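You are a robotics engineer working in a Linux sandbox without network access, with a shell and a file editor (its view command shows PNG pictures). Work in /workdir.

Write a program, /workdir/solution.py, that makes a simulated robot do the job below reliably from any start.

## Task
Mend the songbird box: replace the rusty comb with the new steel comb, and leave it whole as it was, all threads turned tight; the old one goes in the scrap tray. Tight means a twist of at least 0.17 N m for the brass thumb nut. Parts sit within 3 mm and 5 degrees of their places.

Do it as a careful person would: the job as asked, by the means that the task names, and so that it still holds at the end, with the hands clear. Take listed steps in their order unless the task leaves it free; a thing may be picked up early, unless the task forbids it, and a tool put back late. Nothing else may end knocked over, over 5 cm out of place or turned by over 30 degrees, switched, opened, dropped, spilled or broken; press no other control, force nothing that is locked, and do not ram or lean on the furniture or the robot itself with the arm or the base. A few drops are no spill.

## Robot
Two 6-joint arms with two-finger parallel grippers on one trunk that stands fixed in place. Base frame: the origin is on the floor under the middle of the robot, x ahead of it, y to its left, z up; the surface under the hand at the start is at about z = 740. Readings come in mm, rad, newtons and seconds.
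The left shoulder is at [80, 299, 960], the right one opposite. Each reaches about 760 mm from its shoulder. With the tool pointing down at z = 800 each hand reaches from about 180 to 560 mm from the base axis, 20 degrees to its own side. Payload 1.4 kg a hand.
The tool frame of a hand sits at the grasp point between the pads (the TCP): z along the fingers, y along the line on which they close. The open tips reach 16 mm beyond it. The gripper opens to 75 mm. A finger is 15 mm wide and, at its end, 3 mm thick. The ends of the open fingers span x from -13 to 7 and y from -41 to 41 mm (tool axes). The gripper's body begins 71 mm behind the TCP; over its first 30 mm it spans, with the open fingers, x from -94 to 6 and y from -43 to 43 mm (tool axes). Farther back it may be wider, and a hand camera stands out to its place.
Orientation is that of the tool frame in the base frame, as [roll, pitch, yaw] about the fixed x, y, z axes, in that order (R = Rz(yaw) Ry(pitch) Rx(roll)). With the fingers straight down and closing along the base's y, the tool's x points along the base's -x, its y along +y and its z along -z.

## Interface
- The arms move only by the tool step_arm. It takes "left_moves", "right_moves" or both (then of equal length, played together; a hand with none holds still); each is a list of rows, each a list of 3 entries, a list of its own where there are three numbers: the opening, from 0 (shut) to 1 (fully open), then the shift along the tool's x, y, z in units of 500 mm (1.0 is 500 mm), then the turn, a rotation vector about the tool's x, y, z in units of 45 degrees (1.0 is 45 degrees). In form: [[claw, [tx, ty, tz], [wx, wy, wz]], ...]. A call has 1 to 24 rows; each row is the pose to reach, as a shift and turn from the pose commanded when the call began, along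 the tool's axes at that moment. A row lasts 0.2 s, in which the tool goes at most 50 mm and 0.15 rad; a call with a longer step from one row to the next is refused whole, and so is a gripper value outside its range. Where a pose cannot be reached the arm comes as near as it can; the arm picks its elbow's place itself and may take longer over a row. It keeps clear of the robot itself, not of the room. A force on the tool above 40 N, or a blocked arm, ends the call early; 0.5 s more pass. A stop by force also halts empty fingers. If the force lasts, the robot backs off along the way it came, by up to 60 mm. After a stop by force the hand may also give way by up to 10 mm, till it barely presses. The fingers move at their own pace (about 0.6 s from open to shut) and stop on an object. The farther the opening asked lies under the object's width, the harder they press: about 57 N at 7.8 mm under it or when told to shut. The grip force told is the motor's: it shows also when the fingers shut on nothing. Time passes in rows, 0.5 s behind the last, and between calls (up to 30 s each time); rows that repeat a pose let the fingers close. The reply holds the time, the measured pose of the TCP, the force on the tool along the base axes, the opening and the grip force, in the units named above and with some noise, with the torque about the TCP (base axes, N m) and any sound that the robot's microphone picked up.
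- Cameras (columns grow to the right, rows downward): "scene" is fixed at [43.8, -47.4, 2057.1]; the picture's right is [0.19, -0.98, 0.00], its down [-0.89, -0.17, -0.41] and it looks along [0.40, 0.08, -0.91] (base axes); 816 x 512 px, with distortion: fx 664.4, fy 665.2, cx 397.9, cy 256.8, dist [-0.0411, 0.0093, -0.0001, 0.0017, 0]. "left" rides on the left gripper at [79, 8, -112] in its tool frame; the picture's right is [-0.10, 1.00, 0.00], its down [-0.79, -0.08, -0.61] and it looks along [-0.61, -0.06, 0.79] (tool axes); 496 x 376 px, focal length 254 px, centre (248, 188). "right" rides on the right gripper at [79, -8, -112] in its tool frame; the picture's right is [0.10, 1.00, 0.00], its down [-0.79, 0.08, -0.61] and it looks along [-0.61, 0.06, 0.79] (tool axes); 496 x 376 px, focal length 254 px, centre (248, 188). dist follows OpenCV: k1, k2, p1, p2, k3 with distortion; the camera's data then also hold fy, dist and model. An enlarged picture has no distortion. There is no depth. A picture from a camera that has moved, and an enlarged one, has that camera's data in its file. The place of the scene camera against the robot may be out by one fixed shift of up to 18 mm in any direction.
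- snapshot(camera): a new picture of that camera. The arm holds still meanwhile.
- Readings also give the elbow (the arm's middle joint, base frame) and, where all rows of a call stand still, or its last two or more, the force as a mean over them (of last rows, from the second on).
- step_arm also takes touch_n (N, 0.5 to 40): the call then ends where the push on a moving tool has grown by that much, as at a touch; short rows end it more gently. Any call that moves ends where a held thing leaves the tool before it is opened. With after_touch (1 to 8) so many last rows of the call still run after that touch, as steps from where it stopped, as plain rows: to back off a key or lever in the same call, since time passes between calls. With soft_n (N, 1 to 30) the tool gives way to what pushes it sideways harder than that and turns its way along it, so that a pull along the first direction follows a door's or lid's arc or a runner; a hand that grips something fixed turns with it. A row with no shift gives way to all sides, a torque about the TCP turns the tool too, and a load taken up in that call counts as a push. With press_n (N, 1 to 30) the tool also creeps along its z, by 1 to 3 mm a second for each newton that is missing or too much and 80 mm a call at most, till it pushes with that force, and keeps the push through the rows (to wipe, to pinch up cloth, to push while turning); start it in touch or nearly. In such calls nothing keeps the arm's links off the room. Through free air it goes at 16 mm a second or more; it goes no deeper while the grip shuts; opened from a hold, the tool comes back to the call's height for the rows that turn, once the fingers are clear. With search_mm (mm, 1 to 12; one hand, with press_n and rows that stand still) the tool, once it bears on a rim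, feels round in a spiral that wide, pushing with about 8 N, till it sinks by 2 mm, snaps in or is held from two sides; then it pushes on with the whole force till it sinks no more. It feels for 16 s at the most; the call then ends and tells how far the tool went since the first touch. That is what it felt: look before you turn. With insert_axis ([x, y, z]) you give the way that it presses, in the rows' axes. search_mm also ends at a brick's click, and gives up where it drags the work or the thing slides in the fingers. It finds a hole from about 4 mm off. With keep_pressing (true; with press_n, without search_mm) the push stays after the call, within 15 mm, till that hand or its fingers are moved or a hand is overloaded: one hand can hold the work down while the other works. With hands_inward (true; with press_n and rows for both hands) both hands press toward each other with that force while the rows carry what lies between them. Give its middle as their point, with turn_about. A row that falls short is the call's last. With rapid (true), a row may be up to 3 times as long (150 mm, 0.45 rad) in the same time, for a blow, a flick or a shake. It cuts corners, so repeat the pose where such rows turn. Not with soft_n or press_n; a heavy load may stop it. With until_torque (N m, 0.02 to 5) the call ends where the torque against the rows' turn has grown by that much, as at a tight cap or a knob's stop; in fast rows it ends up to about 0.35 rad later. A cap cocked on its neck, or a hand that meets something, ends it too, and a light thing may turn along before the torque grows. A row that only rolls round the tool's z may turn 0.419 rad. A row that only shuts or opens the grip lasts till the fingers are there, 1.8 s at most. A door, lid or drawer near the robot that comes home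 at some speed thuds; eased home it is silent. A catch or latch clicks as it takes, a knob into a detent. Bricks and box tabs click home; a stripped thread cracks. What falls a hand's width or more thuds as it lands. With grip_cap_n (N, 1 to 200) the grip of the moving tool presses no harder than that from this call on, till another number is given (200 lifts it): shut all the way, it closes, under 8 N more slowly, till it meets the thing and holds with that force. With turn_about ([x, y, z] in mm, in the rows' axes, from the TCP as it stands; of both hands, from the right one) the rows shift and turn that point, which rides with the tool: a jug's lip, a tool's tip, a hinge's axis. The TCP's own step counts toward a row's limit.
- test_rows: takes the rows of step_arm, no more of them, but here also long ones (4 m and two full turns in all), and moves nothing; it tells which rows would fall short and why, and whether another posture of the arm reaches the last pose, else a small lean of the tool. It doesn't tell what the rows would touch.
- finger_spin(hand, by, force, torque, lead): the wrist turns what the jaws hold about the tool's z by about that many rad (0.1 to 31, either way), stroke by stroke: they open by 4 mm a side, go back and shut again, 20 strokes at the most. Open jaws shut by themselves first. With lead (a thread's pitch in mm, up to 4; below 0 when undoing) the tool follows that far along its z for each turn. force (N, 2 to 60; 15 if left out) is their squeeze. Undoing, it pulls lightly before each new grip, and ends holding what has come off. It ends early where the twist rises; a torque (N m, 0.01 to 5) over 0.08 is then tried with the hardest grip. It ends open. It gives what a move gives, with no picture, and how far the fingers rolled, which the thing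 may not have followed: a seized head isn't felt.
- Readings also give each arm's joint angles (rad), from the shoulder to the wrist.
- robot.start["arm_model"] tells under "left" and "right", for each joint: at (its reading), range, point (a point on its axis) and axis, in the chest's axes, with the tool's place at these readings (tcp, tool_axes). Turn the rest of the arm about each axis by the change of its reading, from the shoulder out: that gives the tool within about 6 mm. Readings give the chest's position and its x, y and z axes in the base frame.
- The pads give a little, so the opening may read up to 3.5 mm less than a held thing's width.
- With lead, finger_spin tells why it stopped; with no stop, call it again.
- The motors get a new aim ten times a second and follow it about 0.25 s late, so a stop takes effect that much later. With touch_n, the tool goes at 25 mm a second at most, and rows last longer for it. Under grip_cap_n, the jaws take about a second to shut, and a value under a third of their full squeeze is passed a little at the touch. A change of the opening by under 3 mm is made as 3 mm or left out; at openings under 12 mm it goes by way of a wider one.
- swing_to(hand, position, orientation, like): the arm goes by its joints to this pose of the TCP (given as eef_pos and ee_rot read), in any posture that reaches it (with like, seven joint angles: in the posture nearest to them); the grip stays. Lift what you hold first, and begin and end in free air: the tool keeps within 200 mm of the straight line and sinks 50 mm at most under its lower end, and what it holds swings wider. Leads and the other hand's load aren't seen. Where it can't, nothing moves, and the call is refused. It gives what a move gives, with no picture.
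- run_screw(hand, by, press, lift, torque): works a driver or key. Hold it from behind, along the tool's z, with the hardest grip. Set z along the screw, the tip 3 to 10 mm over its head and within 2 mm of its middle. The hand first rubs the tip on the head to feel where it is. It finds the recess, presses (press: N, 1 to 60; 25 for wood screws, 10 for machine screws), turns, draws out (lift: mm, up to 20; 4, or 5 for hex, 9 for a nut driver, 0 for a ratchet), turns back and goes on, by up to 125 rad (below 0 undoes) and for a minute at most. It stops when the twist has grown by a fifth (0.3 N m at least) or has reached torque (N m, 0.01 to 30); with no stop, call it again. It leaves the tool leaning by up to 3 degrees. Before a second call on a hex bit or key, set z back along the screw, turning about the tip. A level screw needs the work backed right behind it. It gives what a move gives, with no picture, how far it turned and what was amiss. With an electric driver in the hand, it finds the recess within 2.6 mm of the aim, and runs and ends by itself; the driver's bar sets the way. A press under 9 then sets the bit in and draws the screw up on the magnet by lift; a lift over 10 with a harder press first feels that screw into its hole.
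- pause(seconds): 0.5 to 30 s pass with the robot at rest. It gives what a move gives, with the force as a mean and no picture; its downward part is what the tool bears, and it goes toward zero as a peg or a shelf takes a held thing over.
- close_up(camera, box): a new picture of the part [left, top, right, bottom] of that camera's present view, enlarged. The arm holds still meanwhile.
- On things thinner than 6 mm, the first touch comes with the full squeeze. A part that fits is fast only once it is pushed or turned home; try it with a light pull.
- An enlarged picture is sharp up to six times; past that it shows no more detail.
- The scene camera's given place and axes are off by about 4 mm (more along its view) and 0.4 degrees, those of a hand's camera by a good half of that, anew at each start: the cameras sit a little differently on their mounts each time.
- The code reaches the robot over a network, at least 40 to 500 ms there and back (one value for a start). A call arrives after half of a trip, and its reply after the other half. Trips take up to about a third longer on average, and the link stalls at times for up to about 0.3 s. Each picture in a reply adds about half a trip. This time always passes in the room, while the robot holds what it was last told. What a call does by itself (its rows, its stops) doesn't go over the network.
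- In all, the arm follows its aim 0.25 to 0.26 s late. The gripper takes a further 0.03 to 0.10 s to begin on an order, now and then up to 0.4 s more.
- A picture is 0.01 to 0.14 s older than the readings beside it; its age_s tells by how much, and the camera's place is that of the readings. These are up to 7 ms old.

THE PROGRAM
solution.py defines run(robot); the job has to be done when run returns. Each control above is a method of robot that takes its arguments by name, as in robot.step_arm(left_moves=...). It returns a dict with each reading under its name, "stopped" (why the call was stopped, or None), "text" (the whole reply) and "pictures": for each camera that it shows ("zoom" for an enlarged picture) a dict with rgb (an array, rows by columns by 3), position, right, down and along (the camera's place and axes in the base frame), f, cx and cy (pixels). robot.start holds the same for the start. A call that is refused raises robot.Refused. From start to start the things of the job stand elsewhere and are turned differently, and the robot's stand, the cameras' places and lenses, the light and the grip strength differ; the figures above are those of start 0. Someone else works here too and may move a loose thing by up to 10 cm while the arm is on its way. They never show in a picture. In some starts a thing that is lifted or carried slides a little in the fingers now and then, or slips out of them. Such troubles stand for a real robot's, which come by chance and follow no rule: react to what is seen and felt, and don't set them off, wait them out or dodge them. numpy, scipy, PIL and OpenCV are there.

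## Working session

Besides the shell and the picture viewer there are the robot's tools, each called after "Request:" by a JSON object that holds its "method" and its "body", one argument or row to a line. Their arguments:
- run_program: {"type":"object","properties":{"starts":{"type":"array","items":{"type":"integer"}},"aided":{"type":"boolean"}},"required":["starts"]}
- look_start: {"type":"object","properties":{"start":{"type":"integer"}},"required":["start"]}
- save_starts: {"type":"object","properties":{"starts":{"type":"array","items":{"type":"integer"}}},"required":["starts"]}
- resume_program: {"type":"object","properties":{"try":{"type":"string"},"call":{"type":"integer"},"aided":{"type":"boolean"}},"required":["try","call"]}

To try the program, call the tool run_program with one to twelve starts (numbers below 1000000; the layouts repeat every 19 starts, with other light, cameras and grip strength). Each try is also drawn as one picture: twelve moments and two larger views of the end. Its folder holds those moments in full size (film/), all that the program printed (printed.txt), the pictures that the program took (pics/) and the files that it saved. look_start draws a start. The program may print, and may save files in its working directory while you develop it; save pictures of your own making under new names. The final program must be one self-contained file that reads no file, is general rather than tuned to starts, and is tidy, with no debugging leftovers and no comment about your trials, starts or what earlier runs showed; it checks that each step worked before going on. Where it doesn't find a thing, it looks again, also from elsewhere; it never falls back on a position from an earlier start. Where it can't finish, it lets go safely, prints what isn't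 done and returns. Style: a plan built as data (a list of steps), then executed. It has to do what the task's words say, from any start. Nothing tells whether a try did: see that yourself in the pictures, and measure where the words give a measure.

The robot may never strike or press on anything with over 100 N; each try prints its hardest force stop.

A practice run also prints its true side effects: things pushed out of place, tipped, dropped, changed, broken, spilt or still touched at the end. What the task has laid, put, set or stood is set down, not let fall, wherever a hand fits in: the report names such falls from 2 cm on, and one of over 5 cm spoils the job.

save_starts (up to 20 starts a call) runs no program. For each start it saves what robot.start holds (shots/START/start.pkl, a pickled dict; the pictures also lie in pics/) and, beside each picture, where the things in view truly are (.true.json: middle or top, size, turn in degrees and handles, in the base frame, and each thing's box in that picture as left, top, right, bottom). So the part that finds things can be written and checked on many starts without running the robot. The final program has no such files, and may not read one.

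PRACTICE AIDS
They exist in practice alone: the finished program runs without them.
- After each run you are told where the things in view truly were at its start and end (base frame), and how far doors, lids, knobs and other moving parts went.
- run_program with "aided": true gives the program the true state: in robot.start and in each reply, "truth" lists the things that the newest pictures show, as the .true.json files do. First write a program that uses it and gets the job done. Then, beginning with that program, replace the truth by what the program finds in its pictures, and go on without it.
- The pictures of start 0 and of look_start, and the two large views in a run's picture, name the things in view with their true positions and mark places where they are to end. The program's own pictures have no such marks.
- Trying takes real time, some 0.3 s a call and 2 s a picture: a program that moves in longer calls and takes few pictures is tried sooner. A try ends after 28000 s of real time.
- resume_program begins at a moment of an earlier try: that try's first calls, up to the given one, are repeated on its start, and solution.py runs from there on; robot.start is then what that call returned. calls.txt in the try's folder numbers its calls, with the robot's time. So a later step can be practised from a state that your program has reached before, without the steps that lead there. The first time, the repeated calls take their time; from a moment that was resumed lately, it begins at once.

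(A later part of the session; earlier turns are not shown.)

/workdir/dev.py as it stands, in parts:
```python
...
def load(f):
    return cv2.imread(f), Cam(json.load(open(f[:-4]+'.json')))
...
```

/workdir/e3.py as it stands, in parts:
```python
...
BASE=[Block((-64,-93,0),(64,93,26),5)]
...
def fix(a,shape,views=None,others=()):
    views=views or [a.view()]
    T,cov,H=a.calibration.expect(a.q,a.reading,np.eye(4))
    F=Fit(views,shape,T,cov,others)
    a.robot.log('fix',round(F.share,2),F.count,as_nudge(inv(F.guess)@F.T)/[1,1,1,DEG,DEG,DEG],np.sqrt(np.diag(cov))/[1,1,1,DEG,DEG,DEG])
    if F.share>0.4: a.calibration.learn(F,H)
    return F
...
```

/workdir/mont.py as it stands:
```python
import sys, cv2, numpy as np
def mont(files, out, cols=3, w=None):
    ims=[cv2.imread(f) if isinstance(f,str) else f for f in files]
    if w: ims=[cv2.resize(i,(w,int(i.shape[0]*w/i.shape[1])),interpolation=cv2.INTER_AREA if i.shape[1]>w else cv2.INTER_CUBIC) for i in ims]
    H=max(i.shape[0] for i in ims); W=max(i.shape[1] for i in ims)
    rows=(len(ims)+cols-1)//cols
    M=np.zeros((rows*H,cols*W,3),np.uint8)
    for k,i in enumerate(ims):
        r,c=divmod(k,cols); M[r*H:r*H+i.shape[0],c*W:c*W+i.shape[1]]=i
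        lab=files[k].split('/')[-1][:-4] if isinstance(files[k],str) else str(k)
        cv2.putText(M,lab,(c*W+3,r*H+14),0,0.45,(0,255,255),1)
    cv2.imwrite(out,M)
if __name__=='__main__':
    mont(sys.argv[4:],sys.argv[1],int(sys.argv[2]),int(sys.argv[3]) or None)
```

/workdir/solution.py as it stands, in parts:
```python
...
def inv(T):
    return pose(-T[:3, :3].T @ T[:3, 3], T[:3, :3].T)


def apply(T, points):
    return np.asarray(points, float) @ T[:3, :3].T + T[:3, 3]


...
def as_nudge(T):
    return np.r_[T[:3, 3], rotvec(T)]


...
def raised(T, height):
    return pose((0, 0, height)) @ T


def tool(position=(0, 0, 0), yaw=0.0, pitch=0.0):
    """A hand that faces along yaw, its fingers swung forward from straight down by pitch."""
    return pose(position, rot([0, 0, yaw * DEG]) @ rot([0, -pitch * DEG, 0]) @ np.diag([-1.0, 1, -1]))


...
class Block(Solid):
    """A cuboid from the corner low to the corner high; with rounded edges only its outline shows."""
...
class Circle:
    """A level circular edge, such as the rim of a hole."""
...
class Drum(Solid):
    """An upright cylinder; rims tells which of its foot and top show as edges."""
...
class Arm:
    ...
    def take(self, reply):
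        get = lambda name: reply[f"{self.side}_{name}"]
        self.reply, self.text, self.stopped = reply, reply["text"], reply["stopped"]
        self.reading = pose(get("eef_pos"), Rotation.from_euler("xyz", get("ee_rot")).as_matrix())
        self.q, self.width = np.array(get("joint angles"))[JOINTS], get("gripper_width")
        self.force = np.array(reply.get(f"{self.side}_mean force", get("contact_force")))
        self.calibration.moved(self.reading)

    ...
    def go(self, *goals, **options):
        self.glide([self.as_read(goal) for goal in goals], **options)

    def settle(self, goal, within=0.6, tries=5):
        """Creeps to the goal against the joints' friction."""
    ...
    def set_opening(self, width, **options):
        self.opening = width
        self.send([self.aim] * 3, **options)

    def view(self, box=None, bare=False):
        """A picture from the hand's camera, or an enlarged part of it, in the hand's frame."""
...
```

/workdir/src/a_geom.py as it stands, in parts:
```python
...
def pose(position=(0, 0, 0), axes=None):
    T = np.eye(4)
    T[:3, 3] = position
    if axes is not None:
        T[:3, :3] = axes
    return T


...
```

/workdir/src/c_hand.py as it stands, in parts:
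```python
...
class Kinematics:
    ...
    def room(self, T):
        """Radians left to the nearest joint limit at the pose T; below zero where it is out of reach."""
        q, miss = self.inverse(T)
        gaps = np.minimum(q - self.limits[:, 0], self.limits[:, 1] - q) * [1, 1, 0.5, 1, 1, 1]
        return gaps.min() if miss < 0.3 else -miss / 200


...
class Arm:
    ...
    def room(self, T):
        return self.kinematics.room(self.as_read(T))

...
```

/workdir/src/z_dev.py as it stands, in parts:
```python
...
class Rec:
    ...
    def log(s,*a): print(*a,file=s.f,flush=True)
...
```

```bash
cd /workdir && cat src/c_hand.py src/z_dev.py e3.py dv.py lastpics.py
```

```text
# ---------------------------------------------------------------- the arm

TABLE = 740.0
FULL_OPENING = 75.0
TIP = 15.5
JOINTS = [0, 1, 3, 4, 5, 6]
FINGER_EDGES = np.array([
    [(6.0, 2.6, 16), (5.8, 7.2, -9)], [(6.0, 8.9, -15), (5.6, 22.1, -46)], [(5.8, 0.4, 15.4), (5.8, 2, 15.4)],
    [(3.8, 0, 15), (-3.2, 0, 15)], [(-6.1, 0, 14), (-22.5, 0, -6)], [(-22.5, 0, -8), (-35.8, 0, -31)]])
FINGER_BODIES = [
    np.array([(6, 0, 15.4), (6, 2.6, 15.4), (-5, 0, 15), (-5, 2.6, 15), (6, 8, -12), (6, 0, -12), (-24, 0, -8),
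              (-24, 8, -12)]),
    np.array([(6, 8, -12), (6, 0, -12), (-23, 0, -7), (-62, 0, -75), (6, 0, -64), (6, 26, -52), (6, 26, -64),
              (-62, 26, -75)])]


def gripper_bodies(width):
    """Corners of convex bodies that cover what the hand's camera sees of its own gripper."""
    bodies = [(body + [0, width / 2, 0]) * [1, side, 1] for body in FINGER_BODIES for side in (-1, 1)]
    slide = [(x, width / 2 + y, z) for x in (7, -20) for y in (-37, 28) for z in (-61, -85)]
    rail = [(7, y, z) for y in (-47, 47) for z in (-70, -125)]
    return bodies + [np.array(slide), np.array(rail)]


def finger_outline(width):
    return [Lines(*[(ends + [0, width / 2, 0]) * [1, side, 1] for ends in FINGER_EDGES for side in (-1, 1)])]


class Trouble(Exception):
    """A step did not work."""


class Kinematics:
    def __init__(self, model, chest):
        self.at, self.limits = np.array(model["at"])[JOINTS], np.array(model["range"])[JOINTS]
        self.points = np.array(model["point"])[JOINTS] + chest
        self.axes = unit(np.array(model["axis"])[JOINTS])
        self.tool = pose(np.add(model["tcp"], chest), Rotation.from_matrix(np.transpose(model["tool_axes"])).as_matrix())
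        self.limits[2, 0] = 0.25

    def forward(self, q):
        """The tool's pose, and its nudges (in its own axes) per radian of each joint."""
        T, points, axes = np.eye(4), [], []
        for point, axis, turn in zip(self.points, self.axes, rot(self.axes * (q - self.at)[:, None])):
            points.append(apply(T, point))
            axes.append(T[:3, :3] @ axis)
            T = T @ pose(point - turn @ point, turn)
        T, axes = T @ self.tool, np.array(axes)
        return T, np.hstack([np.cross(axes, T[:3, 3] - points) @ T[:3, :3], axes @ T[:3, :3]]).T

    def inverse(self, T):
        """Joint angles for the pose T, and by how many mm they miss it."""
        q = np.array([0, 0.5, 1.3, 0.9, 1.57, 0])
        scale = np.array([1, 1, 1, 200, 200, 200])
        for _ in range(40):
            now, rates = self.forward(q)
            miss, rates = as_nudge(inv(now) @ T) * scale, rates * scale[:, None]
            if np.linalg.norm(miss) < 0.05:
                break
            step = np.linalg.solve(rates.T @ rates + 25 * np.eye(6), rates.T @ miss)
            q = np.clip(q + step * min(1, 0.4 / np.abs(step).max()), *self.limits.T)
        return q, np.linalg.norm(miss)

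    def room(self, T):
        """Radians left to the nearest joint limit at the pose T; below zero where it is out of reach."""
        q, miss = self.inverse(T)
        gaps = np.minimum(q - self.limits[:, 0], self.limits[:, 1] - q) * [1, 1, 0.5, 1, 1, 1]
        return gaps.min() if miss < 0.3 else -miss / 200


class Calibration:
    """A Kalman filter for where the hand truly is beside its readings, and for where the box stands.

    Each joint has an offset that varies smoothly with its angle and its load. What that leaves
    unexplained is a local error, which is forgotten as the hand moves away.
    """

    LOCAL = spread(0.9, 0.2)

    def __init__(self, kinematics):
        self.kinematics, self.box = kinematics, np.eye(4)
        joint = np.array([[0.8, 1.5, 1.5, 1.5, 1.5, 4.0], [0.5, 1, 1, 1, 0.7, 0.4], [0.5, 1, 1, 1, 0.7, 0.4],
                          [0, 4, 8, 12, 8, 0]]).ravel() * DEG
        self.x = np.zeros(42)
        self.P = np.diag(np.r_[joint ** 2, np.diag(self.LOCAL), np.diag(spread((1.5, 3, 1.5), 0.3)), np.zeros(6)])
        self.last = None

    def place_box(self, T, shift, turn):
        self.box = T
        self.P[36:], self.P[:, 36:] = 0, 0
        self.P[36:, 36:] = spread((shift, shift, 0.3), (0.03, 0.03, turn))

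    def features(self, q):
        T, rates = self.kinematics.forward(q)
        load = -T[2, :3] @ (rates[:3] + np.cross(rates[3:].T, [-40, 0, -120]).T) / 1000
        swing = q - [0.2, 0.5, 1.4, 1.0, 1.57, 0]
        terms = (np.ones(6), np.sin(swing), np.cos(swing) - 1, load - [0, 0.42, 0.3, 0.05, 0, 0])
        return T, rates, np.hstack([np.diag(term) for term in terms])

    def error(self, q):
        """The true pose of the hand in the frame of its reading."""
        T, _, features = self.features(q)
        return inv(T) @ self.kinematics.forward(q + features @ self.x[:24])[0] @ nudge(self.x[24:30] + self.x[30:36])

    def rates(self, q):
        _, rates, features = self.features(q)
        return np.hstack([rates @ features, np.eye(6), np.eye(6), np.zeros((6, 6))])

    def moved(self, reading):
        if self.last is not None:
            step = as_nudge(inv(self.last) @ reading)
            keep = np.exp(-(np.linalg.norm(step[:3]) + 150 * np.linalg.norm(step[3:])) / 250)
            self.x[24:30] *= keep
            self.P[24:30] *= keep
            self.P[:, 24:30] *= keep
            self.P[24:30, 24:30] += (1 - keep ** 2) * self.LOCAL
        self.last = reading

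    def doubt(self, q, T):
        """Covariance, in its own axes, of a thing fixed in the room that the hand has at T."""
        H = adjoint(inv(T)) @ self.rates(q)
        return H @ self.P @ H.T

    def expect(self, q, reading, seat):
        """Pose in the hand's frame, covariance and slope of what sits at seat on the box."""
        T = inv(reading @ self.error(q)) @ self.box @ seat
        H = -adjoint(inv(T)) @ self.rates(q)
        H[:, 36:] = adjoint(inv(seat))
        return T, H @ self.P @ H.T + adjoint(inv(T)) @ spread(0.25, 0.08) @ adjoint(inv(T)).T, H

    def learn(self, fit, H):
        """Takes over a fit that began from what expect gave."""
        gain = self.P @ H.T @ fit.prior
        self.x += gain @ as_nudge(inv(fit.guess) @ fit.T)
        self.P -= gain @ (np.linalg.inv(fit.prior) - fit.cov) @ gain.T
        self.box = self.box @ nudge(self.x[36:])
        self.x[36:] = 0


class Arm:
    """One arm, moved and measured in true coordinates."""

    def __init__(self, robot, side):
        self.robot, self.side = robot, side
        self.kinematics = Kinematics(robot.start["arm_model"][side], np.array(robot.start["chest position"]))
        self.calibration = Calibration(self.kinematics)
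        self.take(robot.start)
        self.aim, self.opening = self.reading, self.width
        self.mount = inv(self.reading) @ camera_pose(robot.start["pictures"][side])

    def take(self, reply):
        get = lambda name: reply[f"{self.side}_{name}"]
        self.reply, self.text, self.stopped = reply, reply["text"], reply["stopped"]
        self.reading = pose(get("eef_pos"), Rotation.from_euler("xyz", get("ee_rot")).as_matrix())
        self.q, self.width = np.array(get("joint angles"))[JOINTS], get("gripper_width")
        self.force = np.array(reply.get(f"{self.side}_mean force", get("contact_force")))
        self.calibration.moved(self.reading)

    @property
    def T(self):
        return self.reading @ self.calibration.error(self.q)

    def as_read(self, T):
        """The reading at which the hand is truly at T."""
        reading = T @ inv(self.calibration.error(self.q))
        for _ in range(2):
            reading = T @ inv(self.calibration.error(self.kinematics.inverse(reading)[0]))
        return reading

    def room(self, T):
        return self.kinematics.room(self.as_read(T))

    def send(self, aims, **options):
        """Plays the aims, one a row. After a stop or a pressing call the aim is where the hand is."""
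        rows = []
        for aim in aims:
            x = as_nudge(inv(self.aim) @ aim)
            rows.append([min(1.0, self.opening / FULL_OPENING), list(x[:3] / 500), list(x[3:] / (45 * DEG))])
        self.take(self.robot.step_arm(**{f"{self.side}_moves": rows}, **options))
        row = re.search(r"stopped in row (\d+).*lies on the row's line", self.stopped or "")
        if row:
            start, end = [self.aim, *aims][int(row[1]) - 1:int(row[1]) + 1]
            scale = np.array([1, 1, 1, 100, 100, 100])
            way, got = (as_nudge(inv(start) @ T) for T in (end, self.reading))
            self.aim = start @ nudge(way * ((way * scale) @ (got * scale)) / max((way * scale) @ (way * scale), 1e-6))
        else:
            self.aim = self.reading if self.stopped or "press_n" in options or "soft_n" in options else aims[-1]

    def glide(self, goals, pace=30.0, rest=1, **options):
        """Runs straight through the goals (as read), pace mm a row."""
        aims, last = [], self.aim
        for goal in goals:
            x = as_nudge(inv(last) @ goal)
            n = int(max(np.linalg.norm(x[:3]) / pace, np.linalg.norm(x[3:]) / min(0.13, pace / 150))) + 1
            aims += [last @ nudge(x * (k + 1) / n) for k in range(n)]
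            last = goal
        aims += [last] * rest
        for first in range(0, len(aims), 24):
            self.send(aims[first:first + 24], **options)
            if self.stopped:
                break

    def go(self, *goals, **options):
        self.glide([self.as_read(goal) for goal in goals], **options)

    def settle(self, goal, within=0.6, tries=5):
        """Creeps to the goal against the joints' friction."""
        wanted = self.as_read(goal)
        for _ in range(tries):
            miss = as_nudge(inv(self.reading) @ wanted)
            if np.linalg.norm(miss[:3]) < within:
                break
            self.send([self.aim @ nudge(0.6 * miss)] * 2)

    def set_opening(self, width, **options):
        self.opening = width
        self.send([self.aim] * 3, **options)

    def view(self, box=None, bare=False):
        """A picture from the hand's camera, or an enlarged part of it, in the hand's frame."""
        if box is None:
            picture = self.robot.snapshot(camera=self.side)["pictures"][self.side]
        else:
            picture = self.robot.close_up(camera=self.side, box=[int(round(v)) for v in box])["pictures"]["zoom"]
        return View(picture, self.mount, () if bare else gripper_bodies(self.width))


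def camera_pose(picture):
    axes = np.transpose([picture["right"], picture["down"], picture["along"]])
    return pose(picture["position"], Rotation.from_matrix(axes).as_matrix())


import pickle, os, sys, time, traceback
np.set_printoptions(precision=2,suppress=True,linewidth=170)
class Rec:
    "dev only: logs every call"
    def __init__(s,robot):
        s.r=robot; s.start=robot.start; s.Refused=robot.Refused; s.old=[]
        if globals().get('REPLAY'):
            s.old=pickle.load(open(f'/workdir/runs/{REPLAY[0]}/log.pkl','rb'))[:REPLAY[1]+1]; s.start=s.back(s.old[0][2])
        s.L=[('start',{},s.strip(s.start),None)]; s.n=0; s.f=open('dbg.txt','w')
    def strip(s,r):
        d={k:v for k,v in r.items() if k!='pictures'}; d['pics']=r.get('pictures',{}); return d
    def back(s,d): return {**{k:v for k,v in d.items() if k!='pics'},'pictures':d['pics']}
    def __getattr__(s,name):
        def call(**kw):
            s.n+=1
            if s.n<len(s.old):
                assert s.old[s.n][0]==(name if name not in('snapshot','close_up') else 'snap'),('replay differs',s.n,name)
                r=s.back(s.old[s.n][2])
            else: r=getattr(s.r,name)(**kw)
            s.L.append((name if name not in('snapshot','close_up') else 'snap',kw,s.strip(r),None))
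            if 'left_eef_pos' in r:
                extra=[l for l in r['text'].split('\n') if not l.startswith(('left_','right_','chest','t:','left joints','right joints'))]
                o={k:v for k,v in kw.items() if not k.endswith('_moves')}
                s.log(f"#{s.n} {name} {len(kw.get('left_moves',kw.get('right_moves',[])))} {o} t={r['t']} p={r['left_eef_pos']} F={r.get('left_mean force',r['left_contact_force'])} Tz={r['left_ft_torque'][2]} w={r['left_gripper_width']} g={r['left_finger_force']} {' | '.join(extra)}")
            else: s.log(f"#{s.n} {name} pic {sum(l[0]=='snap' for l in s.L)-1}")
            return r
        return call
    def log(s,*a): print(*a,file=s.f,flush=True)
    def save(s): pickle.dump(s.L,open('log.pkl','wb'))
REPLAY=("007_start0",68)
BASE=[Block((-64,-93,0),(64,93,26),5)]
COVER=[Block((-53,-82,26),(53,82,94)),Circle(0,0,99,43.3),Circle(0,0,99,39.4)]
BOSS=[Drum(0,0,94,110,16)]
KNOB=[Drum(0,0,176,190,8,rims=(False,True))]
def calibrate(a):
    a.set_opening(45); a.set_opening(45)
    vs=[a.view(bare=True),a.view([160,120,336,253],bare=True)]
    F=Fit(vs[:1],finger_outline(a.width),np.eye(4),spread(2.5,0.2))
    F=Fit(vs,finger_outline(a.width),F.T,spread(1.5,0.2))
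    a.robot.log('mount',as_nudge(F.T),F.share); a.mount=inv(F.T)@a.mount
def fix(a,shape,views=None,others=()):
    views=views or [a.view()]
    T,cov,H=a.calibration.expect(a.q,a.reading,np.eye(4))
    F=Fit(views,shape,T,cov,others)
    a.robot.log('fix',round(F.share,2),F.count,as_nudge(inv(F.guess)@F.T)/[1,1,1,DEG,DEG,DEG],np.sqrt(np.diag(cov))/[1,1,1,DEG,DEG,DEG])
    if F.share>0.4: a.calibration.learn(F,H)
    return F
def aimed(b,yaw,pitch,dist):
    H=tool((0,0,0),yaw,pitch); R=H[:3,:3]
    return pose(np.array(b)-dist*(R@np.array([-0.42,-0.06,0.9]))-R@[79,8,-112],R)
def grasp_at(p,yaw,pitch,offset=(0,0,0)):
    return tool(p,yaw,pitch)@pose(-np.array(offset,float))
def run(robot):
    robot=Rec(robot)
    try: body(robot)
    finally: robot.save()
def body(robot):
    a=Arm(robot,'left'); C=a.calibration
    b=[x for x in robot.start['truth'] if x['name']=='songbird box'][0]['centre']
    C.place_box(level(b[0],b[1],740),0.5,0.2)
    a.go(tool((330,400,1000)),tool((330,480,900))); calibrate(a); a.set_opening(0)
    a.go(tool((330,400,1000)))
    for y,p,d in ((0,10,340),(-40,15,320),(0,35,320),(0,20,300)):
        a.go(aimed([b[0],b[1],800],y,p,d)); fix(a,BASE+COVER+KNOB)
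    a.set_opening(40)
    K=apply(C.box,(0,0,183))
    G=grasp_at(K,0,30,(0,0,7))
    a.go(G@pose((0,0,-50))); fix(a,BASE+COVER+KNOB); a.view([160,60,336,193])
    a.go(G,pace=12); a.settle(G); a.view([160,120,336,253])
    a.set_opening(0,grip_cap_n=30); a.set_opening(0); a.view()
    a.go(raised(G,15),pace=5); a.view()
    a.go(raised(G,70),pace=15); a.view()
    P=pose((350-b[0],430-b[1],0))@G
    a.go(raised(P,70)); a.go(raised(P,-94+12)); a.view()
    a.go(raised(P,-94-8),touch_n=5,pace=4,rest=0); a.view()
    a.set_opening(40); a.view()
    a.go(a.T@pose((0,0,-40))); a.view()
    a.go(raised(a.T,130)); a.set_opening(0)
    a.go(aimed([b[0],b[1],860],-50,15,240)); fix(a,BASE+COVER+BOSS); a.set_opening(34)
    G=grasp_at(apply(C.box,(0,0,118)),-90,15,(0,0,9))
    a.go(raised(G,55)); fix(a,BASE+COVER+BOSS)
    a.go(G,pace=10); a.settle(G); fix(a,BASE+COVER+BOSS); a.view([190,100,306,188])
    a.set_opening(0,grip_cap_n=200); a.view([190,100,306,188])
    for h in range(3,31,3): a.go(raised(G,h),pace=3,rest=2)
    a.view([190,100,306,188]); a.view()
    a.go(raised(G,45),pace=10); a.view([190,100,306,188])
    P=level(330,300,740,60)@pose((0,0,-111))@inv(C.box)@G
    a.go(raised(G,60),raised(P,171)); a.go(raised(P,12)); a.view()
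    a.go(raised(P,-15),touch_n=4,pace=3,rest=0); a.set_opening(34); a.view([190,100,306,188])
    a.go(raised(a.T,50),pace=15); a.view(); a.go(raised(a.T,140)); a.set_opening(50)
    G=grasp_at(apply(C.box,(0,0,103)),0,25,(0,0,8))
    a.go(G@pose((0,0,-90))); fix(a,BASE+COVER+BOSS); a.view([190,40,306,128])
    a.go(raised(G,35)); fix(a,BASE+COVER+BOSS)
    a.go(G,pace=10); a.settle(G); a.set_opening(0); a.view()
    a.go(raised(G,20),pace=5); a.view(); a.go(raised(G,115),pace=15); a.view()
    P=level(300,60,740,-30)@pose((0,0,-26))@inv(C.box)@G
    a.go(raised(P,141)); a.go(raised(P,15)); a.view()
    a.go(raised(P,-20),touch_n=6,pace=3,rest=0); a.set_opening(50); a.view()
    a.go(a.T@pose((0,0,-50))); a.go(raised(a.T,60)); a.set_opening(0)
    for y,p,d in ((0,20,300),(0,10,220),(-50,15,240),(-90,10,220),(0,45,240),(50,15,240)):
        a.go(aimed([b[0],b[1],790],y,p,d)); v=a.view(); fix(a,BASE,[v])
        for c,h in (((0,0,35),110),((0,50,45),55)):
            u=v.pixels(apply(inv(a.T)@C.box,c)); h=h*220/d; a.view([u[0]-h,max(0,u[1]-h*.76),u[0]+h,u[1]+h*.76])
    pickle.dump(dict(mount=a.mount,cal=C.__dict__|dict(kinematics=None)),open('state.pkl','wb'))
"dev helpers on top of src/"
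import glob,pickle,json,time
for _f in sorted(glob.glob('/workdir/src/[a-y]_*.py')): exec(compile(open(_f).read(),_f,'exec'))
from mont import mont
np.set_printoptions(precision=2,suppress=True,linewidth=170)
def bright(im,g=0.55): return (255*(im/255.)**g).astype(np.uint8)
def campose(p): return pose(p['position'],Rotation.from_matrix(np.array([p['right'],p['down'],p['along']]).T).as_matrix())
def readpose(r,side='left'): return pose(r[side+'_eef_pos'],Rotation.from_euler('xyz',r[side+'_ee_rot']).as_matrix())
def overlay(view,items,k=2,others=(),im=None,gap=3):
    if im is None:
        im=bright(view.rgb[:,:,::-1]); im=np.where(view.free[...,None]>0,im,im*0.7+[40,0,0]).astype(np.uint8)
        im=cv2.resize(im,None,fx=k,fy=k,interpolation=cv2.INTER_CUBIC)
    cols=[(0,255,0),(0,0,255),(255,255,0),(255,0,255),(0,255,255),(255,128,0)]
    for i,(shape,T) in enumerate(items):
        m=Marks(view,shape,T,list(others),gap)
        for u in view.pixels(apply(T,m.points)):
            u=np.round((u+0.5)*k-0.5).astype(int)
            if 0<=u[1]<im.shape[0] and 0<=u[0]<im.shape[1]: im[u[1],u[0]]=cols[i%6]
            if k>1: cv2.circle(im,tuple(u),1,cols[i%6],-1) if k>2 else None
    return im
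def shots(run):
    L=pickle.load(open(f'/workdir/runs/{run}/log.pkl','rb')); S=[]
    for l in L:
        if 'left_eef_pos' in l[2]: last=l[2]
        if l[0] in('snap','zoom'): S.append((list(l[2]['pics'].values())[0],last,l))
    return L[0][2],S
def fingers(w):
    out=[]
    for s in(-1,1):
        P=np.array([[7,0,16],[7,2,16],[-9,0,16],[7,4,-5],[-25,0,-5],[-50,0,-35],[-94,0,-66],[7,0,-66],[7,25,-66],[7,24,-55],[-94,25,-66]],float)
        P[:,1]=s*(P[:,1]+w/2); out.append(P)
    out.append(np.array([[8,w/2-34,-64],[8,w/2+27,-64],[8,w/2+27,-85],[8,w/2-34,-85],[-30,w/2-34,-64],[-30,w/2+27,-64]],float))
    out.append(np.array([[8,-46,-72],[8,46,-72],[8,46,-120],[8,-46,-120]],float))
    return out
def paramfit(data,make,par,free,rounds=(4,3,2,2),pose_sigma=(5,3),show=True,par_sigma=3):
    """data: list of (view,key,arg,others); poses dict key->T given as par['_T']; make(par,arg)->shape"""
    from scipy.spatial import cKDTree
    Ts=par['_T']; keys=list(Ts); T0=dict(Ts); p0=np.array([par[k] for k in free],float)
    def dense(view,shape,T,step):
        eye=apply(inv(T),view.mount[:3,3])
        return [e[0] for part in shape for e in part.edges(eye,step)]
    for reach in rounds:
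        Js=[];offs=[];ws=[]
        for view,key,arg,others in data:
            T=Ts[key]; shape=make(par,arg); m=Marks(view,shape,T,others,3)
            if len(m.points)<3: continue
            off,w,rates=m.measure(T,reach)
            J=np.zeros((len(off),len(free)+6*len(keys))); i=len(free)+6*keys.index(key); J[:,i:i+6]=rates
            px=view.pixels(apply(T,m.points))
            def dist(shape):
                E=dense(view,shape,T,0.1); out=np.zeros(len(px))
                for e in np.unique(m.edge_of):
                    if e>=len(E): continue
                    sel=m.edge_of==e; u=view.pixels(apply(T,E[e])); nn=cKDTree(u).query(px[sel])[1]
                    out[sel]=((u[nn]-px[sel])*m.normal[sel]).sum(1)
                return out
            d0=dist(shape)
            for j,k in enumerate(free):
                J[:,j]=np.clip((dist(make({**par,k:par[k]+0.1},arg))-d0)/0.1,-40,40)
            Js.append(J);offs.append(off);ws.append(w)
        J=np.vstack(Js);off=np.concatenate(offs);w0=np.concatenate(ws)
        P=np.r_[np.full(len(free),1/par_sigma**2),np.tile(np.diag(np.linalg.inv(spread(*pose_sigma))),len(keys))]
        away=np.r_[[par[k] for k in free]-p0,np.concatenate([as_nudge(inv(T0[k])@Ts[k]) for k in keys])]
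        x=np.zeros(J.shape[1])
        for _ in range(8):
            miss=off-J@x; w=0.3*w0/(1+(miss/(0.35*reach))**2)**2
            I=J.T@(J*w[:,None])+np.diag(P); x=np.linalg.solve(I,J.T@(w*off)-P*away)
        for j,k in enumerate(free): par[k]+=x[j]
        for i,k in enumerate(keys): Ts[k]=Ts[k]@nudge(x[len(free)+6*i:len(free)+6*i+6])
    sd=np.sqrt(np.diag(np.linalg.inv(I)))
    if show: print('share',round((w0*np.exp(-(miss/0.8)**2)).mean(),2),' '.join(f'{k}={par[k]:.2f}({sd[j]:.2f})' for j,k in enumerate(free)))
    return par
import sys
from dv import *
run=sys.argv[1]; sel=eval(sys.argv[2]); cols=int(sys.argv[3]) if len(sys.argv)>3 else 4
st,S=shots(run)
idx=list(range(len(S)))
idx=idx[sel] if isinstance(sel,slice) else [idx[i] for i in sel]
ims=[]
for i in idx:
    im=bright(S[i][0]['rgb'][:,:,::-1]).copy(); cv2.putText(im,f'pic {i}',(40,14),0,0.5,(255,255,255),1); ims.append(im)
mont(ims,'v/a.png',cols,int(sys.argv[4]) if len(sys.argv)>4 else None); print(len(S))
```

```bash
cd /workdir && ls runs runs/008_start0 && head -5 runs/008_start0/calls.txt && tail -8 runs/008_start0/calls.txt && cat inner.py && python lastpics.py 008_start0 "[35,37,38,39,40,43,45,46,49]" 3
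```

```text
runs:
002_start0
004_start0
005_start0
005_start1
005_start4
005_start9
006_start0
007_start0
008_start0

runs/008_start0:
calls.txt
dbg.txt
film
film.png
log.pkl
pics
printed.txt
solution.py
state.pkl
1 2.8 s step_arm
2 4.3 s step_arm
3 5.6 s step_arm
4 5.8 s snapshot
5 6.0 s close_up
123 147.2 s step_arm
124 147.4 s snapshot
125 147.7 s close_up
126 148.0 s close_up
127 150.6 s step_arm
128 150.8 s snapshot
129 151.1 s close_up
130 151.3 s close_up
from dv import *
st,S=shots('008_start0')
M=pickle.load(open('runs/008_start0/state.pkl','rb'))['mount']
def make(p,_=0):
    g=lambda k:p[k]
    return [Block((-64,-93,0),(64,93,26),p['rnd']),Block((-p['px'],-p['py'],26),(p['px'],p['py'],p['pz'])),
      Block((-p['dx'],p['dy0'],p['pz']),(p['dx'],p['dy1'],41)),Block((-39,p['cy0'],41),(39,p['cy1'],54)),Block((-p['tx'],p['ty'],p['tz0']),(p['tx'],p['cy0'],p['tz1'])),
      Block((-39,48,54),(39,64,63)),*[q for x in(-27,27) for q in (Drum(x,56,p['nz'],77,p['nr']),Drum(x,56,63,p['nz'],p['nc']),Circle(x,56,77,p['nh']))],
      Block((-p['bx'],p['by']-p['br'],p['bz']-p['br']),(p['bx'],p['by']+p['br'],p['bz']+p['br']),p['br']-0.01),
      Drum(0,0,p['pz'],121,p['por']),Drum(p['sx'],p['sy'],p['pz'],p['sz'],p['sr']),Drum(p['wx'],p['wy'],p['pz'],p['wz'],p['wr'])]
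par=dict(rnd=5,px=46,py=75,pz=30,dx=39,dy0=47,dy1=65,cy0=47,cy1=65,tx=35,ty=24,tz0=43,tz1=46,nz=68,nr=12.2,nc=7,nh=2.6,bx=36,by=14,bz=43,br=8,por=3,sx=15,sy=-45,sz=48,sr=17,wx=-22,wy=-42,wz=33,wr=12,_T={})
data=[]
for i in range(35,53,3):
    r=S[i][1]; vs=[View(S[j][0],M,gripper_bodies(0)) for j in(i,i+1,i+2)]
    T=inv(readpose(r)@pose((0,0,0),rot([0,0,-6.5*DEG])))@level(530,190,740); A=adjoint(inv(T)@pose((0,0,-100)))
    m=make(par); F=Fit(vs[:1],[m[0]]+m[5:12],T,A@spread(4,1.5)@A.T,[(m,T)]); par['_T'][i]=F.T; data+=[(v,i,0,()) for v in vs]
paramfit([d for k,d in enumerate(data) if k%3==0],make,par,[k for k in par if k!='_T'],rounds=(8,6,4,3),pose_sigma=(1,0.4))
paramfit(data,make,par,[k for k in par if k!='_T'],rounds=(8,6,4,3,2))
mont([overlay(v,[(make(par),par['_T'][k])],k=2) for v,k,_,_ in (data[4],data[7],data[13],data[16])],'v/a.png',2)
53
```

View /workdir/v/a.png

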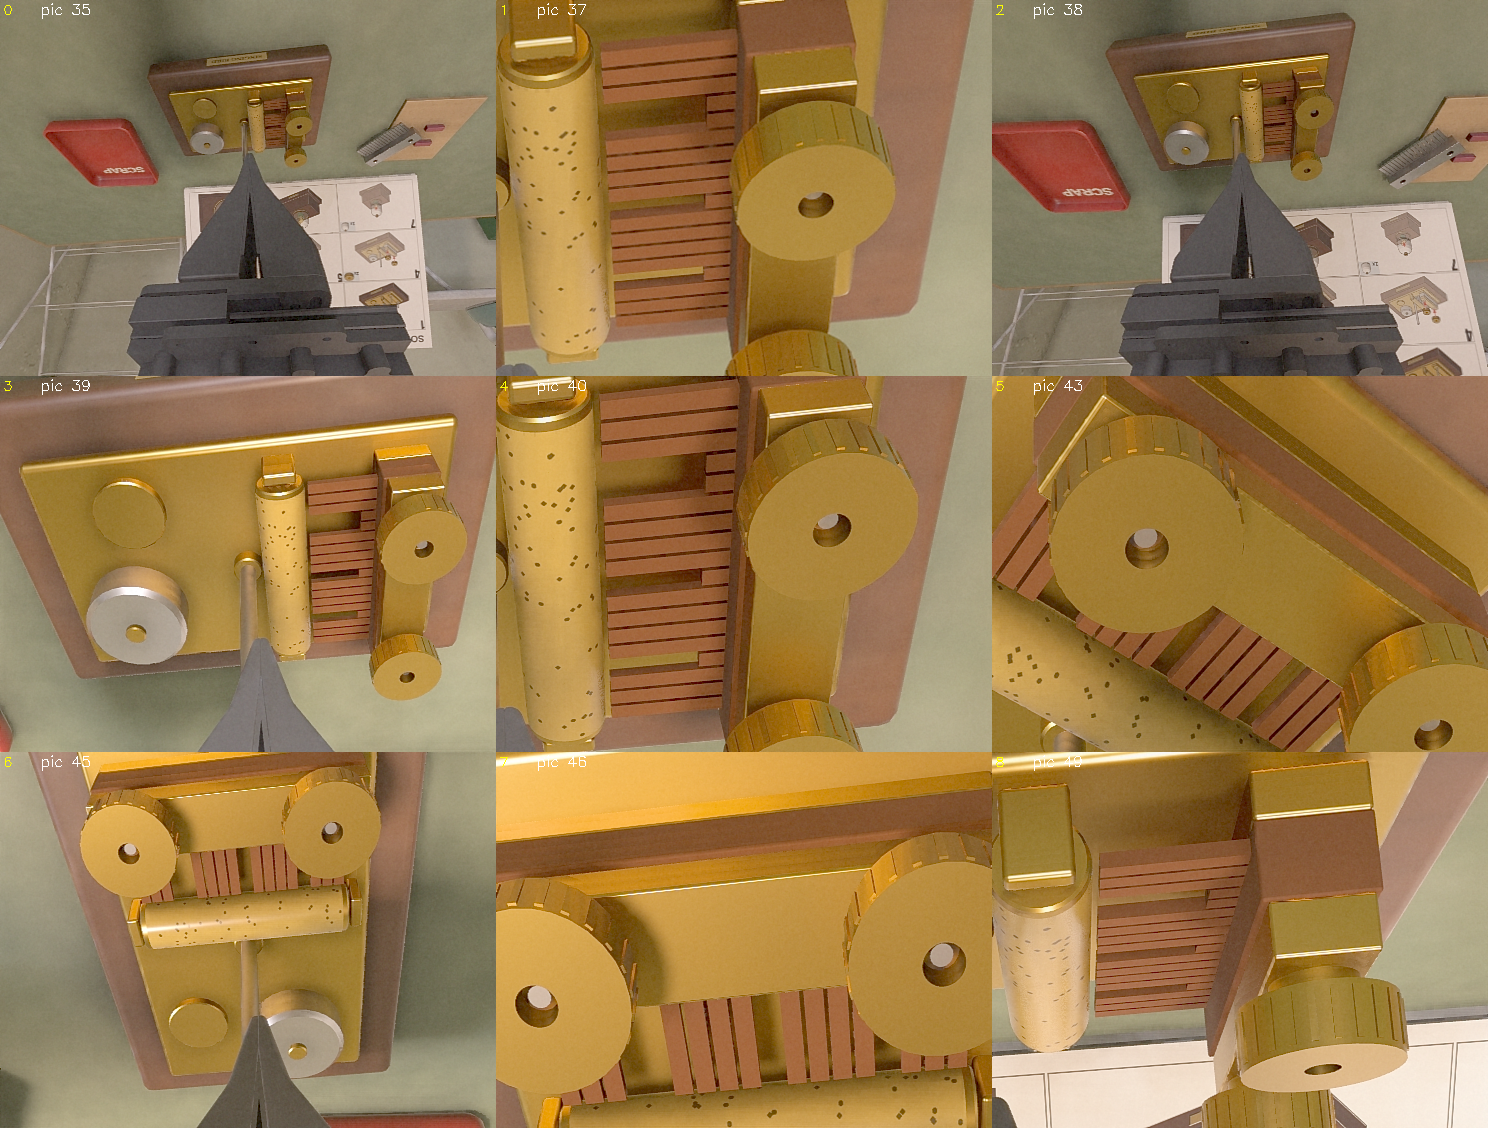

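View /workdir/start0/pics/000_scene.png

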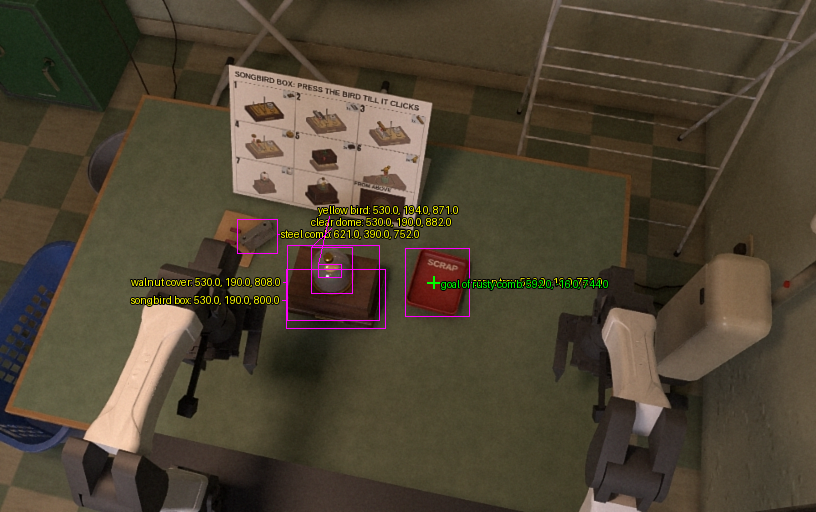

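```bash
cd /workdir && cat > e4.py <<'EOF'
REPLAY=("008_start0",130)
_body=body
PLATE=[Block((-45.2,-74.4,26),(45.2,74.4,32.4),0.8)]
MOVEMENT=[Block((-36,6,34.6),(36,22.8,51.4),8.39),Drum(0,0,32.4,121,3),Drum(16.2,-47.3,32.4,46.8,20,rims=(False,True)),Drum(-25.9,-40.2,32.4,36.9,12.5,rims=(False,True))]
def nutshape(x): return [Drum(x,56,67,77,12.5),Drum(x,56,63,67,7),Circle(x,56,77,2.75)]
STACK=[Block((-39,47,41),(39,65,54)),Block((-39,48,54),(39,64,63))]
def zoom(a,p,h):
    "close-up round the point p of the hand frame, h mm half width"
    c=apply(inv(a.mount),p); u=c[:2]/c[2]*254+[248,188]; k=max(41.5,h*254/c[2])
    u=np.clip(u,[k,k*.758],[496-k,376-k*.758])
    return a.view([u[0]-k,u[1]-k*.758,u[0]+k,u[1]+k*.758])
def spin(a,**kw):
    a.take(a.robot.finger_spin(hand='left',**kw)); a.aim=a.reading; a.opening=a.width
    a.robot.log(a.text)
def body(robot):
    a=_body(robot); C=a.calibration
    ALL=BASE+PLATE+MOVEMENT+STACK+nutshape(-27)+nutshape(27)
    def look(): return fix(a,ALL,[a.view(),zoom(a,apply(inv(a.T)@C.box,(0,56,60)),60)])
    a.set_opening(34)
    G=tool(apply(C.box,(-27,56,81.5)),0,0)
    a.go(raised(G,70)); look()
    G=tool(apply(C.box,(-27,56,81.5)),0,0)
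    a.go(raised(G,20),pace=15); look()
    G=tool(apply(C.box,(-27,56,81.5)),0,0)
    a.go(G,pace=6); a.settle(G); look()
    robot.log('at',as_nudge(inv(tool(apply(C.box,(-27,56,81.5)),0,0))@a.T))
    for k in range(4):
        spin(a,by=-6.28,lead=-1.0,force=30)
        a.view(); zoom(a,(0,0,20),40)
        robot.log('at',as_nudge(inv(tool(apply(C.box,(-27,56,81.5)),0,0))@a.T))
        if a.width<27: break
EOF
echo "    return a" >> e3.py; cat src/[a-y]_*.py src/z_dev.py e3.py e4.py > solution.py; tail -3 e3.py
```

```text
            u=v.pixels(apply(inv(a.T)@C.box,c)); h=h*220/d; a.view([u[0]-h,max(0,u[1]-h*.76),u[0]+h,u[1]+h*.76])
    pickle.dump(dict(mount=a.mount,cal=C.__dict__|dict(kinematics=None)),open('state.pkl','wb'))
    return a
```

Request:
{"method": "resume_program", "body": {
  "try": "008_start0",
  "call": 130,
  "aided": true
}}

```text
start 0: the program ran to its end; ended at 255 s after 14 calls; force stops 0; side effects: none; picture: runs/009_start0/film.png
truly, at the start (base frame, mm): songbird box middle [530.0, 190.0, 800.0], turned -90.0 degrees; steel comb middle [621.0, 390.0, 752.0], turned -130.0 degrees; walnut cover middle [530.0, 190.0, 808.0], turned -90.0 degrees; clear dome middle [530.0, 190.0, 882.0], turned -90.0 degrees; yellow bird middle [530.0, 194.0, 871.0], turned -90.0 degrees; scrap tray top [592.0, -16.0, 744.0], turned -95.0 degrees; scrap tray middle [592.0, -16.0, 751.0], turned -95.0 degrees
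truly, at the end (base frame, mm): songbird box middle [530.0, 190.0, 800.0], turned -90.0 degrees; steel comb middle [621.0, 390.0, 752.0], turned -130.0 degrees; clamp bar middle [530.0, 246.0, 798.0], turned -90.0 degrees; walnut cover middle [294.0, 59.0, 782.0], turned -120.0 degrees; clear dome middle [350.0, 436.0, 788.0], turned -89.0 degrees; brass thumb nut middle [503.0, 246.0, 810.0], turned 8.0 degrees; brass thumb nut middle [557.0, 246.0, 810.0], turned -90.0 degrees; yellow bird middle [328.0, 305.0, 760.0], turned -30.0 degrees; rusty comb middle [530.0, 234.0, 787.0], turned -90.0 degrees; scrap tray top [592.0, -16.0, 744.0], turned -95.0 degrees; spares board middle [611.0, 437.0, 746.0], turned -94.0 degrees; scrap tray middle [592.0, -16.0, 751.0], turned -95.0 degrees; songbird leaflet middle [809.0, 266.0, 873.0], turned -92.0 degrees
```

```bash
cd /workdir && sed -n '/^#130/,$p' runs/009_start0/dbg.txt | cut -c1-420 && python lastpics.py 009_start0 "slice(53,None)" 4
```

```text
#130 close_up pic 52
#131 step_arm 3 {} t=154.2 p=[487.5, 159.6, 882.2] F=[2.17, -1.19, 0.44] Tz=-0.01 w=34.0 g=0.2 
#132 step_arm 8 {} t=156.5 p=[502.9, 247.8, 892.3] F=[7.8, -0.5, 0.8] Tz=0.02 w=34.0 g=0.1 
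#133 snapshot pic 53
#134 close_up pic 54
fix 0.66 1942 [ 0.05 -0.71  0.98  0.03  0.16 -0.03] [1.4  1.16 1.13 0.25 0.28 0.24]
#135 step_arm 5 {} t=159.1 p=[505.3, 247.3, 846.1] F=[7.9, -0.5, 1.6] Tz=0.01 w=34.0 g=0.2 
#136 snapshot pic 55
#137 close_up pic 56
fix 0.66 1891 [-0.39 -0.3   0.79  0.12  0.01 -0.02] [0.76 0.67 0.69 0.16 0.17 0.16]
#138 step_arm 5 {} t=161.7 p=[503.0, 247.3, 825.4] F=[0.8, -0.8, 0.8] Tz=-0.01 w=34.0 g=0.0 
#139 step_arm 2 {} t=162.8 p=[503.3, 246.9, 821.7] F=[-2.8, 0.6, 0.2] Tz=-0.03 w=34.0 g=0.1 
#140 snapshot pic 57
#141 close_up pic 58
fix 0.66 1800 [-0.82 -0.77 -0.28 -0.03  0.16 -0.15] [0.61 0.55 0.57 0.14 0.15 0.14]
at [-0.08  0.31  0.19 -0.   -0.   -0.  ]
#142 finger_spin 0 {'hand': 'left', 'by': -6.28, 'lead': -1.0, 'force': 30} t=253.9 p=[487.8, 256.7, 799.3] F=[1.57, -0.01, -0.25] Tz=0.02 w=0.0 g=43.8 fingers rolled: -1.134 | strokes: 3 | stopped: the grip shut on nothing
t: 253.9
left_eef_pos: [487.8, 256.7, 799.3]
left_ee_rot: [3.084, 0.082, -1.192]
left_contact_force: [0.9, 0.3, -0.2]
left_mean force: [1.57, -0.01, -0.25]
left_ft_torque: [0.04, 0.03, 0.02]
left_gripper_width: 0.0
left_finger_force: 43.8
left_joint angles: [0.028, 0.77, 0.0, 1.48, 0.977, 1.623, 1.981]
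left_elbow: [264.0, 293.7, 1149.0]
right_eef_pos: [398.4, -301.7, 883.1]
right_ee_rot: [-3.138, 0.0, 3.14]
right_contact_force: [0.1, -0.3, -0.2]
right_mean force: [-0.05, 0.01, 0.07]
right_ft_torque: [0.0, -0.01, -0.04]
right_gripper_width: 75.1
right_finger_force: 0.0
right_joint angles: [-0.003, 0.475, 0.0, 1.623, 1.044, 1.574, -0.002]
right_elbow: [200.8, -300.0, 1195.1]
chest position: [-0.0, 0.2, 959.9]
chest axes: [[1.0, 0.0, 0.0], [0.0, 1.0, 0.0], [0.0, 0.0, 1.0]]
fingers rolled: -1.134
strokes: 3
stopped: the grip shut on nothing
#143 snapshot pic 59
#144 close_up pic 60
at [ 8.51 16.55 19.73 -0.1  -0.02 -2.07]
61
```

View /workdir/v/a.png

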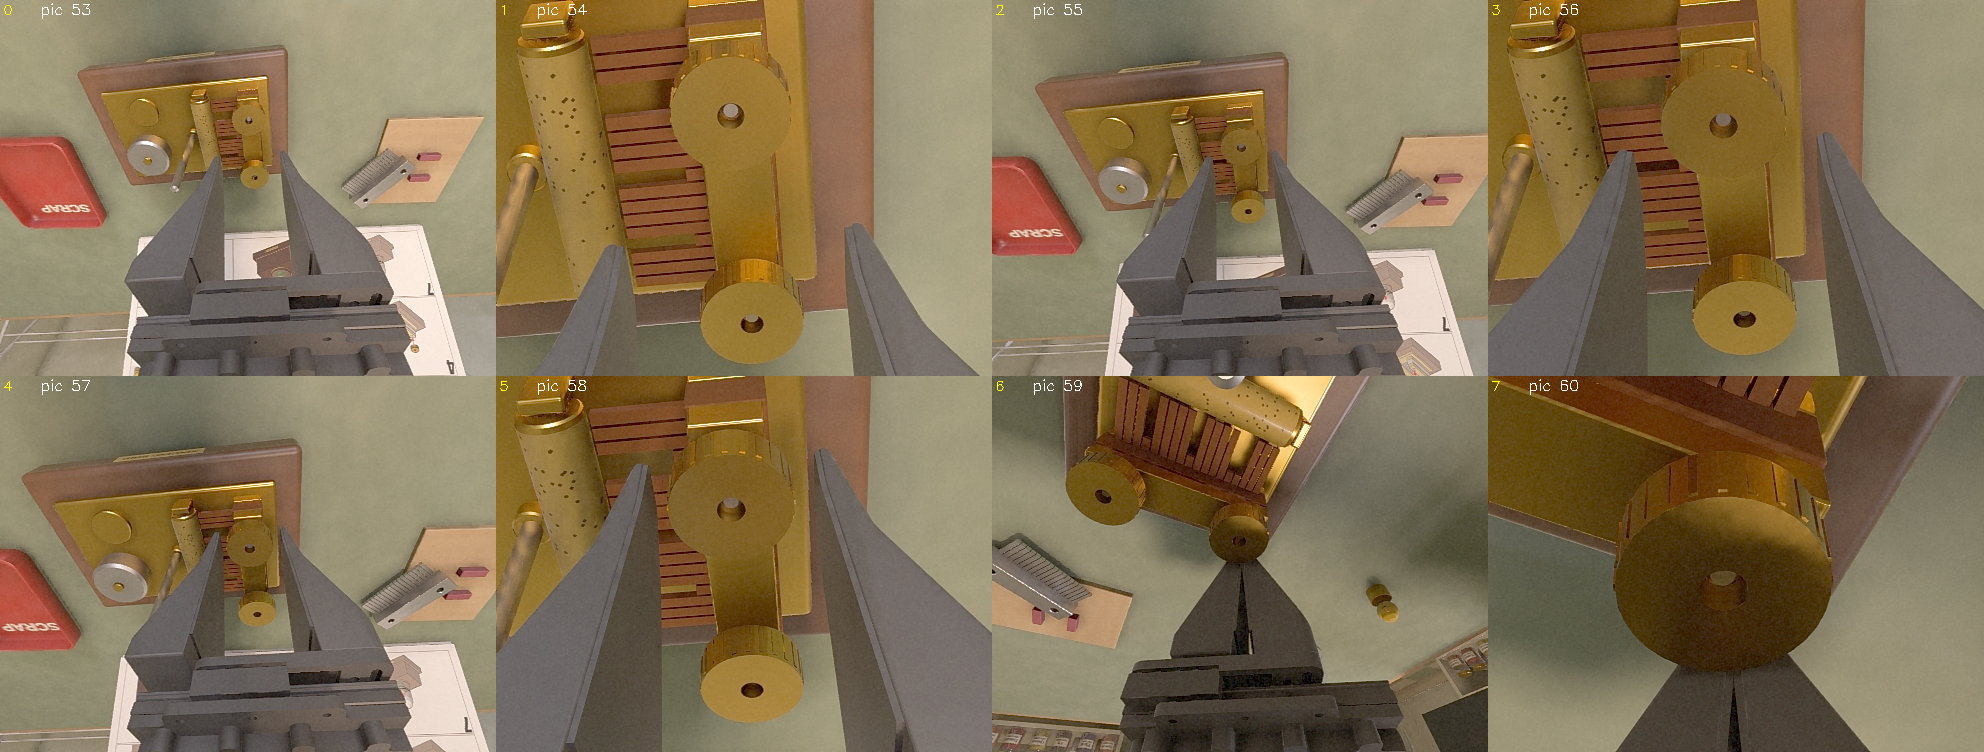

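```bash
cd /workdir
cat > reach.py <<'EOF'
from dv import *
st=pickle.load(open('shots/0/start.pkl','rb'))
K=Kinematics(st['arm_model']['left'],np.array(st['chest position']))
print(K.limits)
for b in ((530,140),(530,190),(480,190),(480,240)):
  for nx in (27,-27):
    for p in (0,10,20,30):
        s=''
        for y in range(-150,151,10):
            T=tool((b[0]+nx,b[1]+56,740+74),y,p)@pose((0,0,-8)); r=K.room(T)
            s+='.' if r<0 else str(min(9,int(r*20)))
        print(b,nx,p,'\t',s[:15],s[15],s[16:])
EOF
python reach.py
```

```text
[[-2.58  3.02]
 [-1.54  2.06]
 [ 0.25  3.05]
 [-1.54  1.54]
 [ 0.03  3.11]
 [-2.06  2.06]]
(530, 140) 27 0 	 ..155430....... . .....135630....
(530, 140) 27 10 	 ..0345555555555 5 5555555542.....
(530, 140) 27 20 	 ....25677889999 9 998876541......
(530, 140) 27 30 	 .....4689999999 9 99999762.......
(530, 140) -27 0 	 ..2599988776666 6 6778899973.....
(530, 140) -27 10 	 ..0479999999999 9 9999999952.....
(530, 140) -27 20 	 ...269999999999 9 9999999740.....
(530, 140) -27 30 	 ...048999999999 9 999999962......
(530, 190) 27 0 	 ...366542...... . ....0345652....
(530, 190) 27 10 	 ...155666666666 6 66666666540....
(530, 190) 27 20 	 ....24678899999 9 9999877641.....
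(530, 190) 27 30 	 .....2689999999 9 999999761......
(530, 190) -27 0 	 ..0379999887777 7 77889999952....
(530, 190) -27 10 	 ...259999999999 9 99999999740....
(530, 190) -27 20 	 ...047999999999 9 9999999962.....
(530, 190) -27 30 	 ....26999999999 9 9999999840.....
(480, 190) 27 0 	 ...379999877766 6 77788999952....
(480, 190) 27 10 	 ...259999999999 9 99999999740....
(480, 190) 27 20 	 ...047999999999 9 9999999962.....
(480, 190) 27 30 	 ....26999999999 9 9999999840.....
(480, 190) -27 0 	 ..0479999999999 9 99999999952....
(480, 190) -27 10 	 ...269999999999 9 99999999740....
(480, 190) -27 20 	 ...047999999999 9 9999999952.....
(480, 190) -27 30 	 ....26999999999 9 9999999730.....
(480, 240) 27 0 	 ...148999988777 7 777889999840...
(480, 240) 27 10 	 ....37999999999 9 99999999963....
(480, 240) 27 20 	 ....15999999999 9 99999999851....
(480, 240) 27 30 	 .....3799999999 9 9999999973.....
(480, 240) -27 0 	 ...158999999999 9 999999999841...
(480, 240) -27 10 	 ...037999999999 9 99999999963....
(480, 240) -27 20 	 ....15999999999 9 99999999841....
(480, 240) -27 30 	 .....3799999999 9 9999999962.....
```

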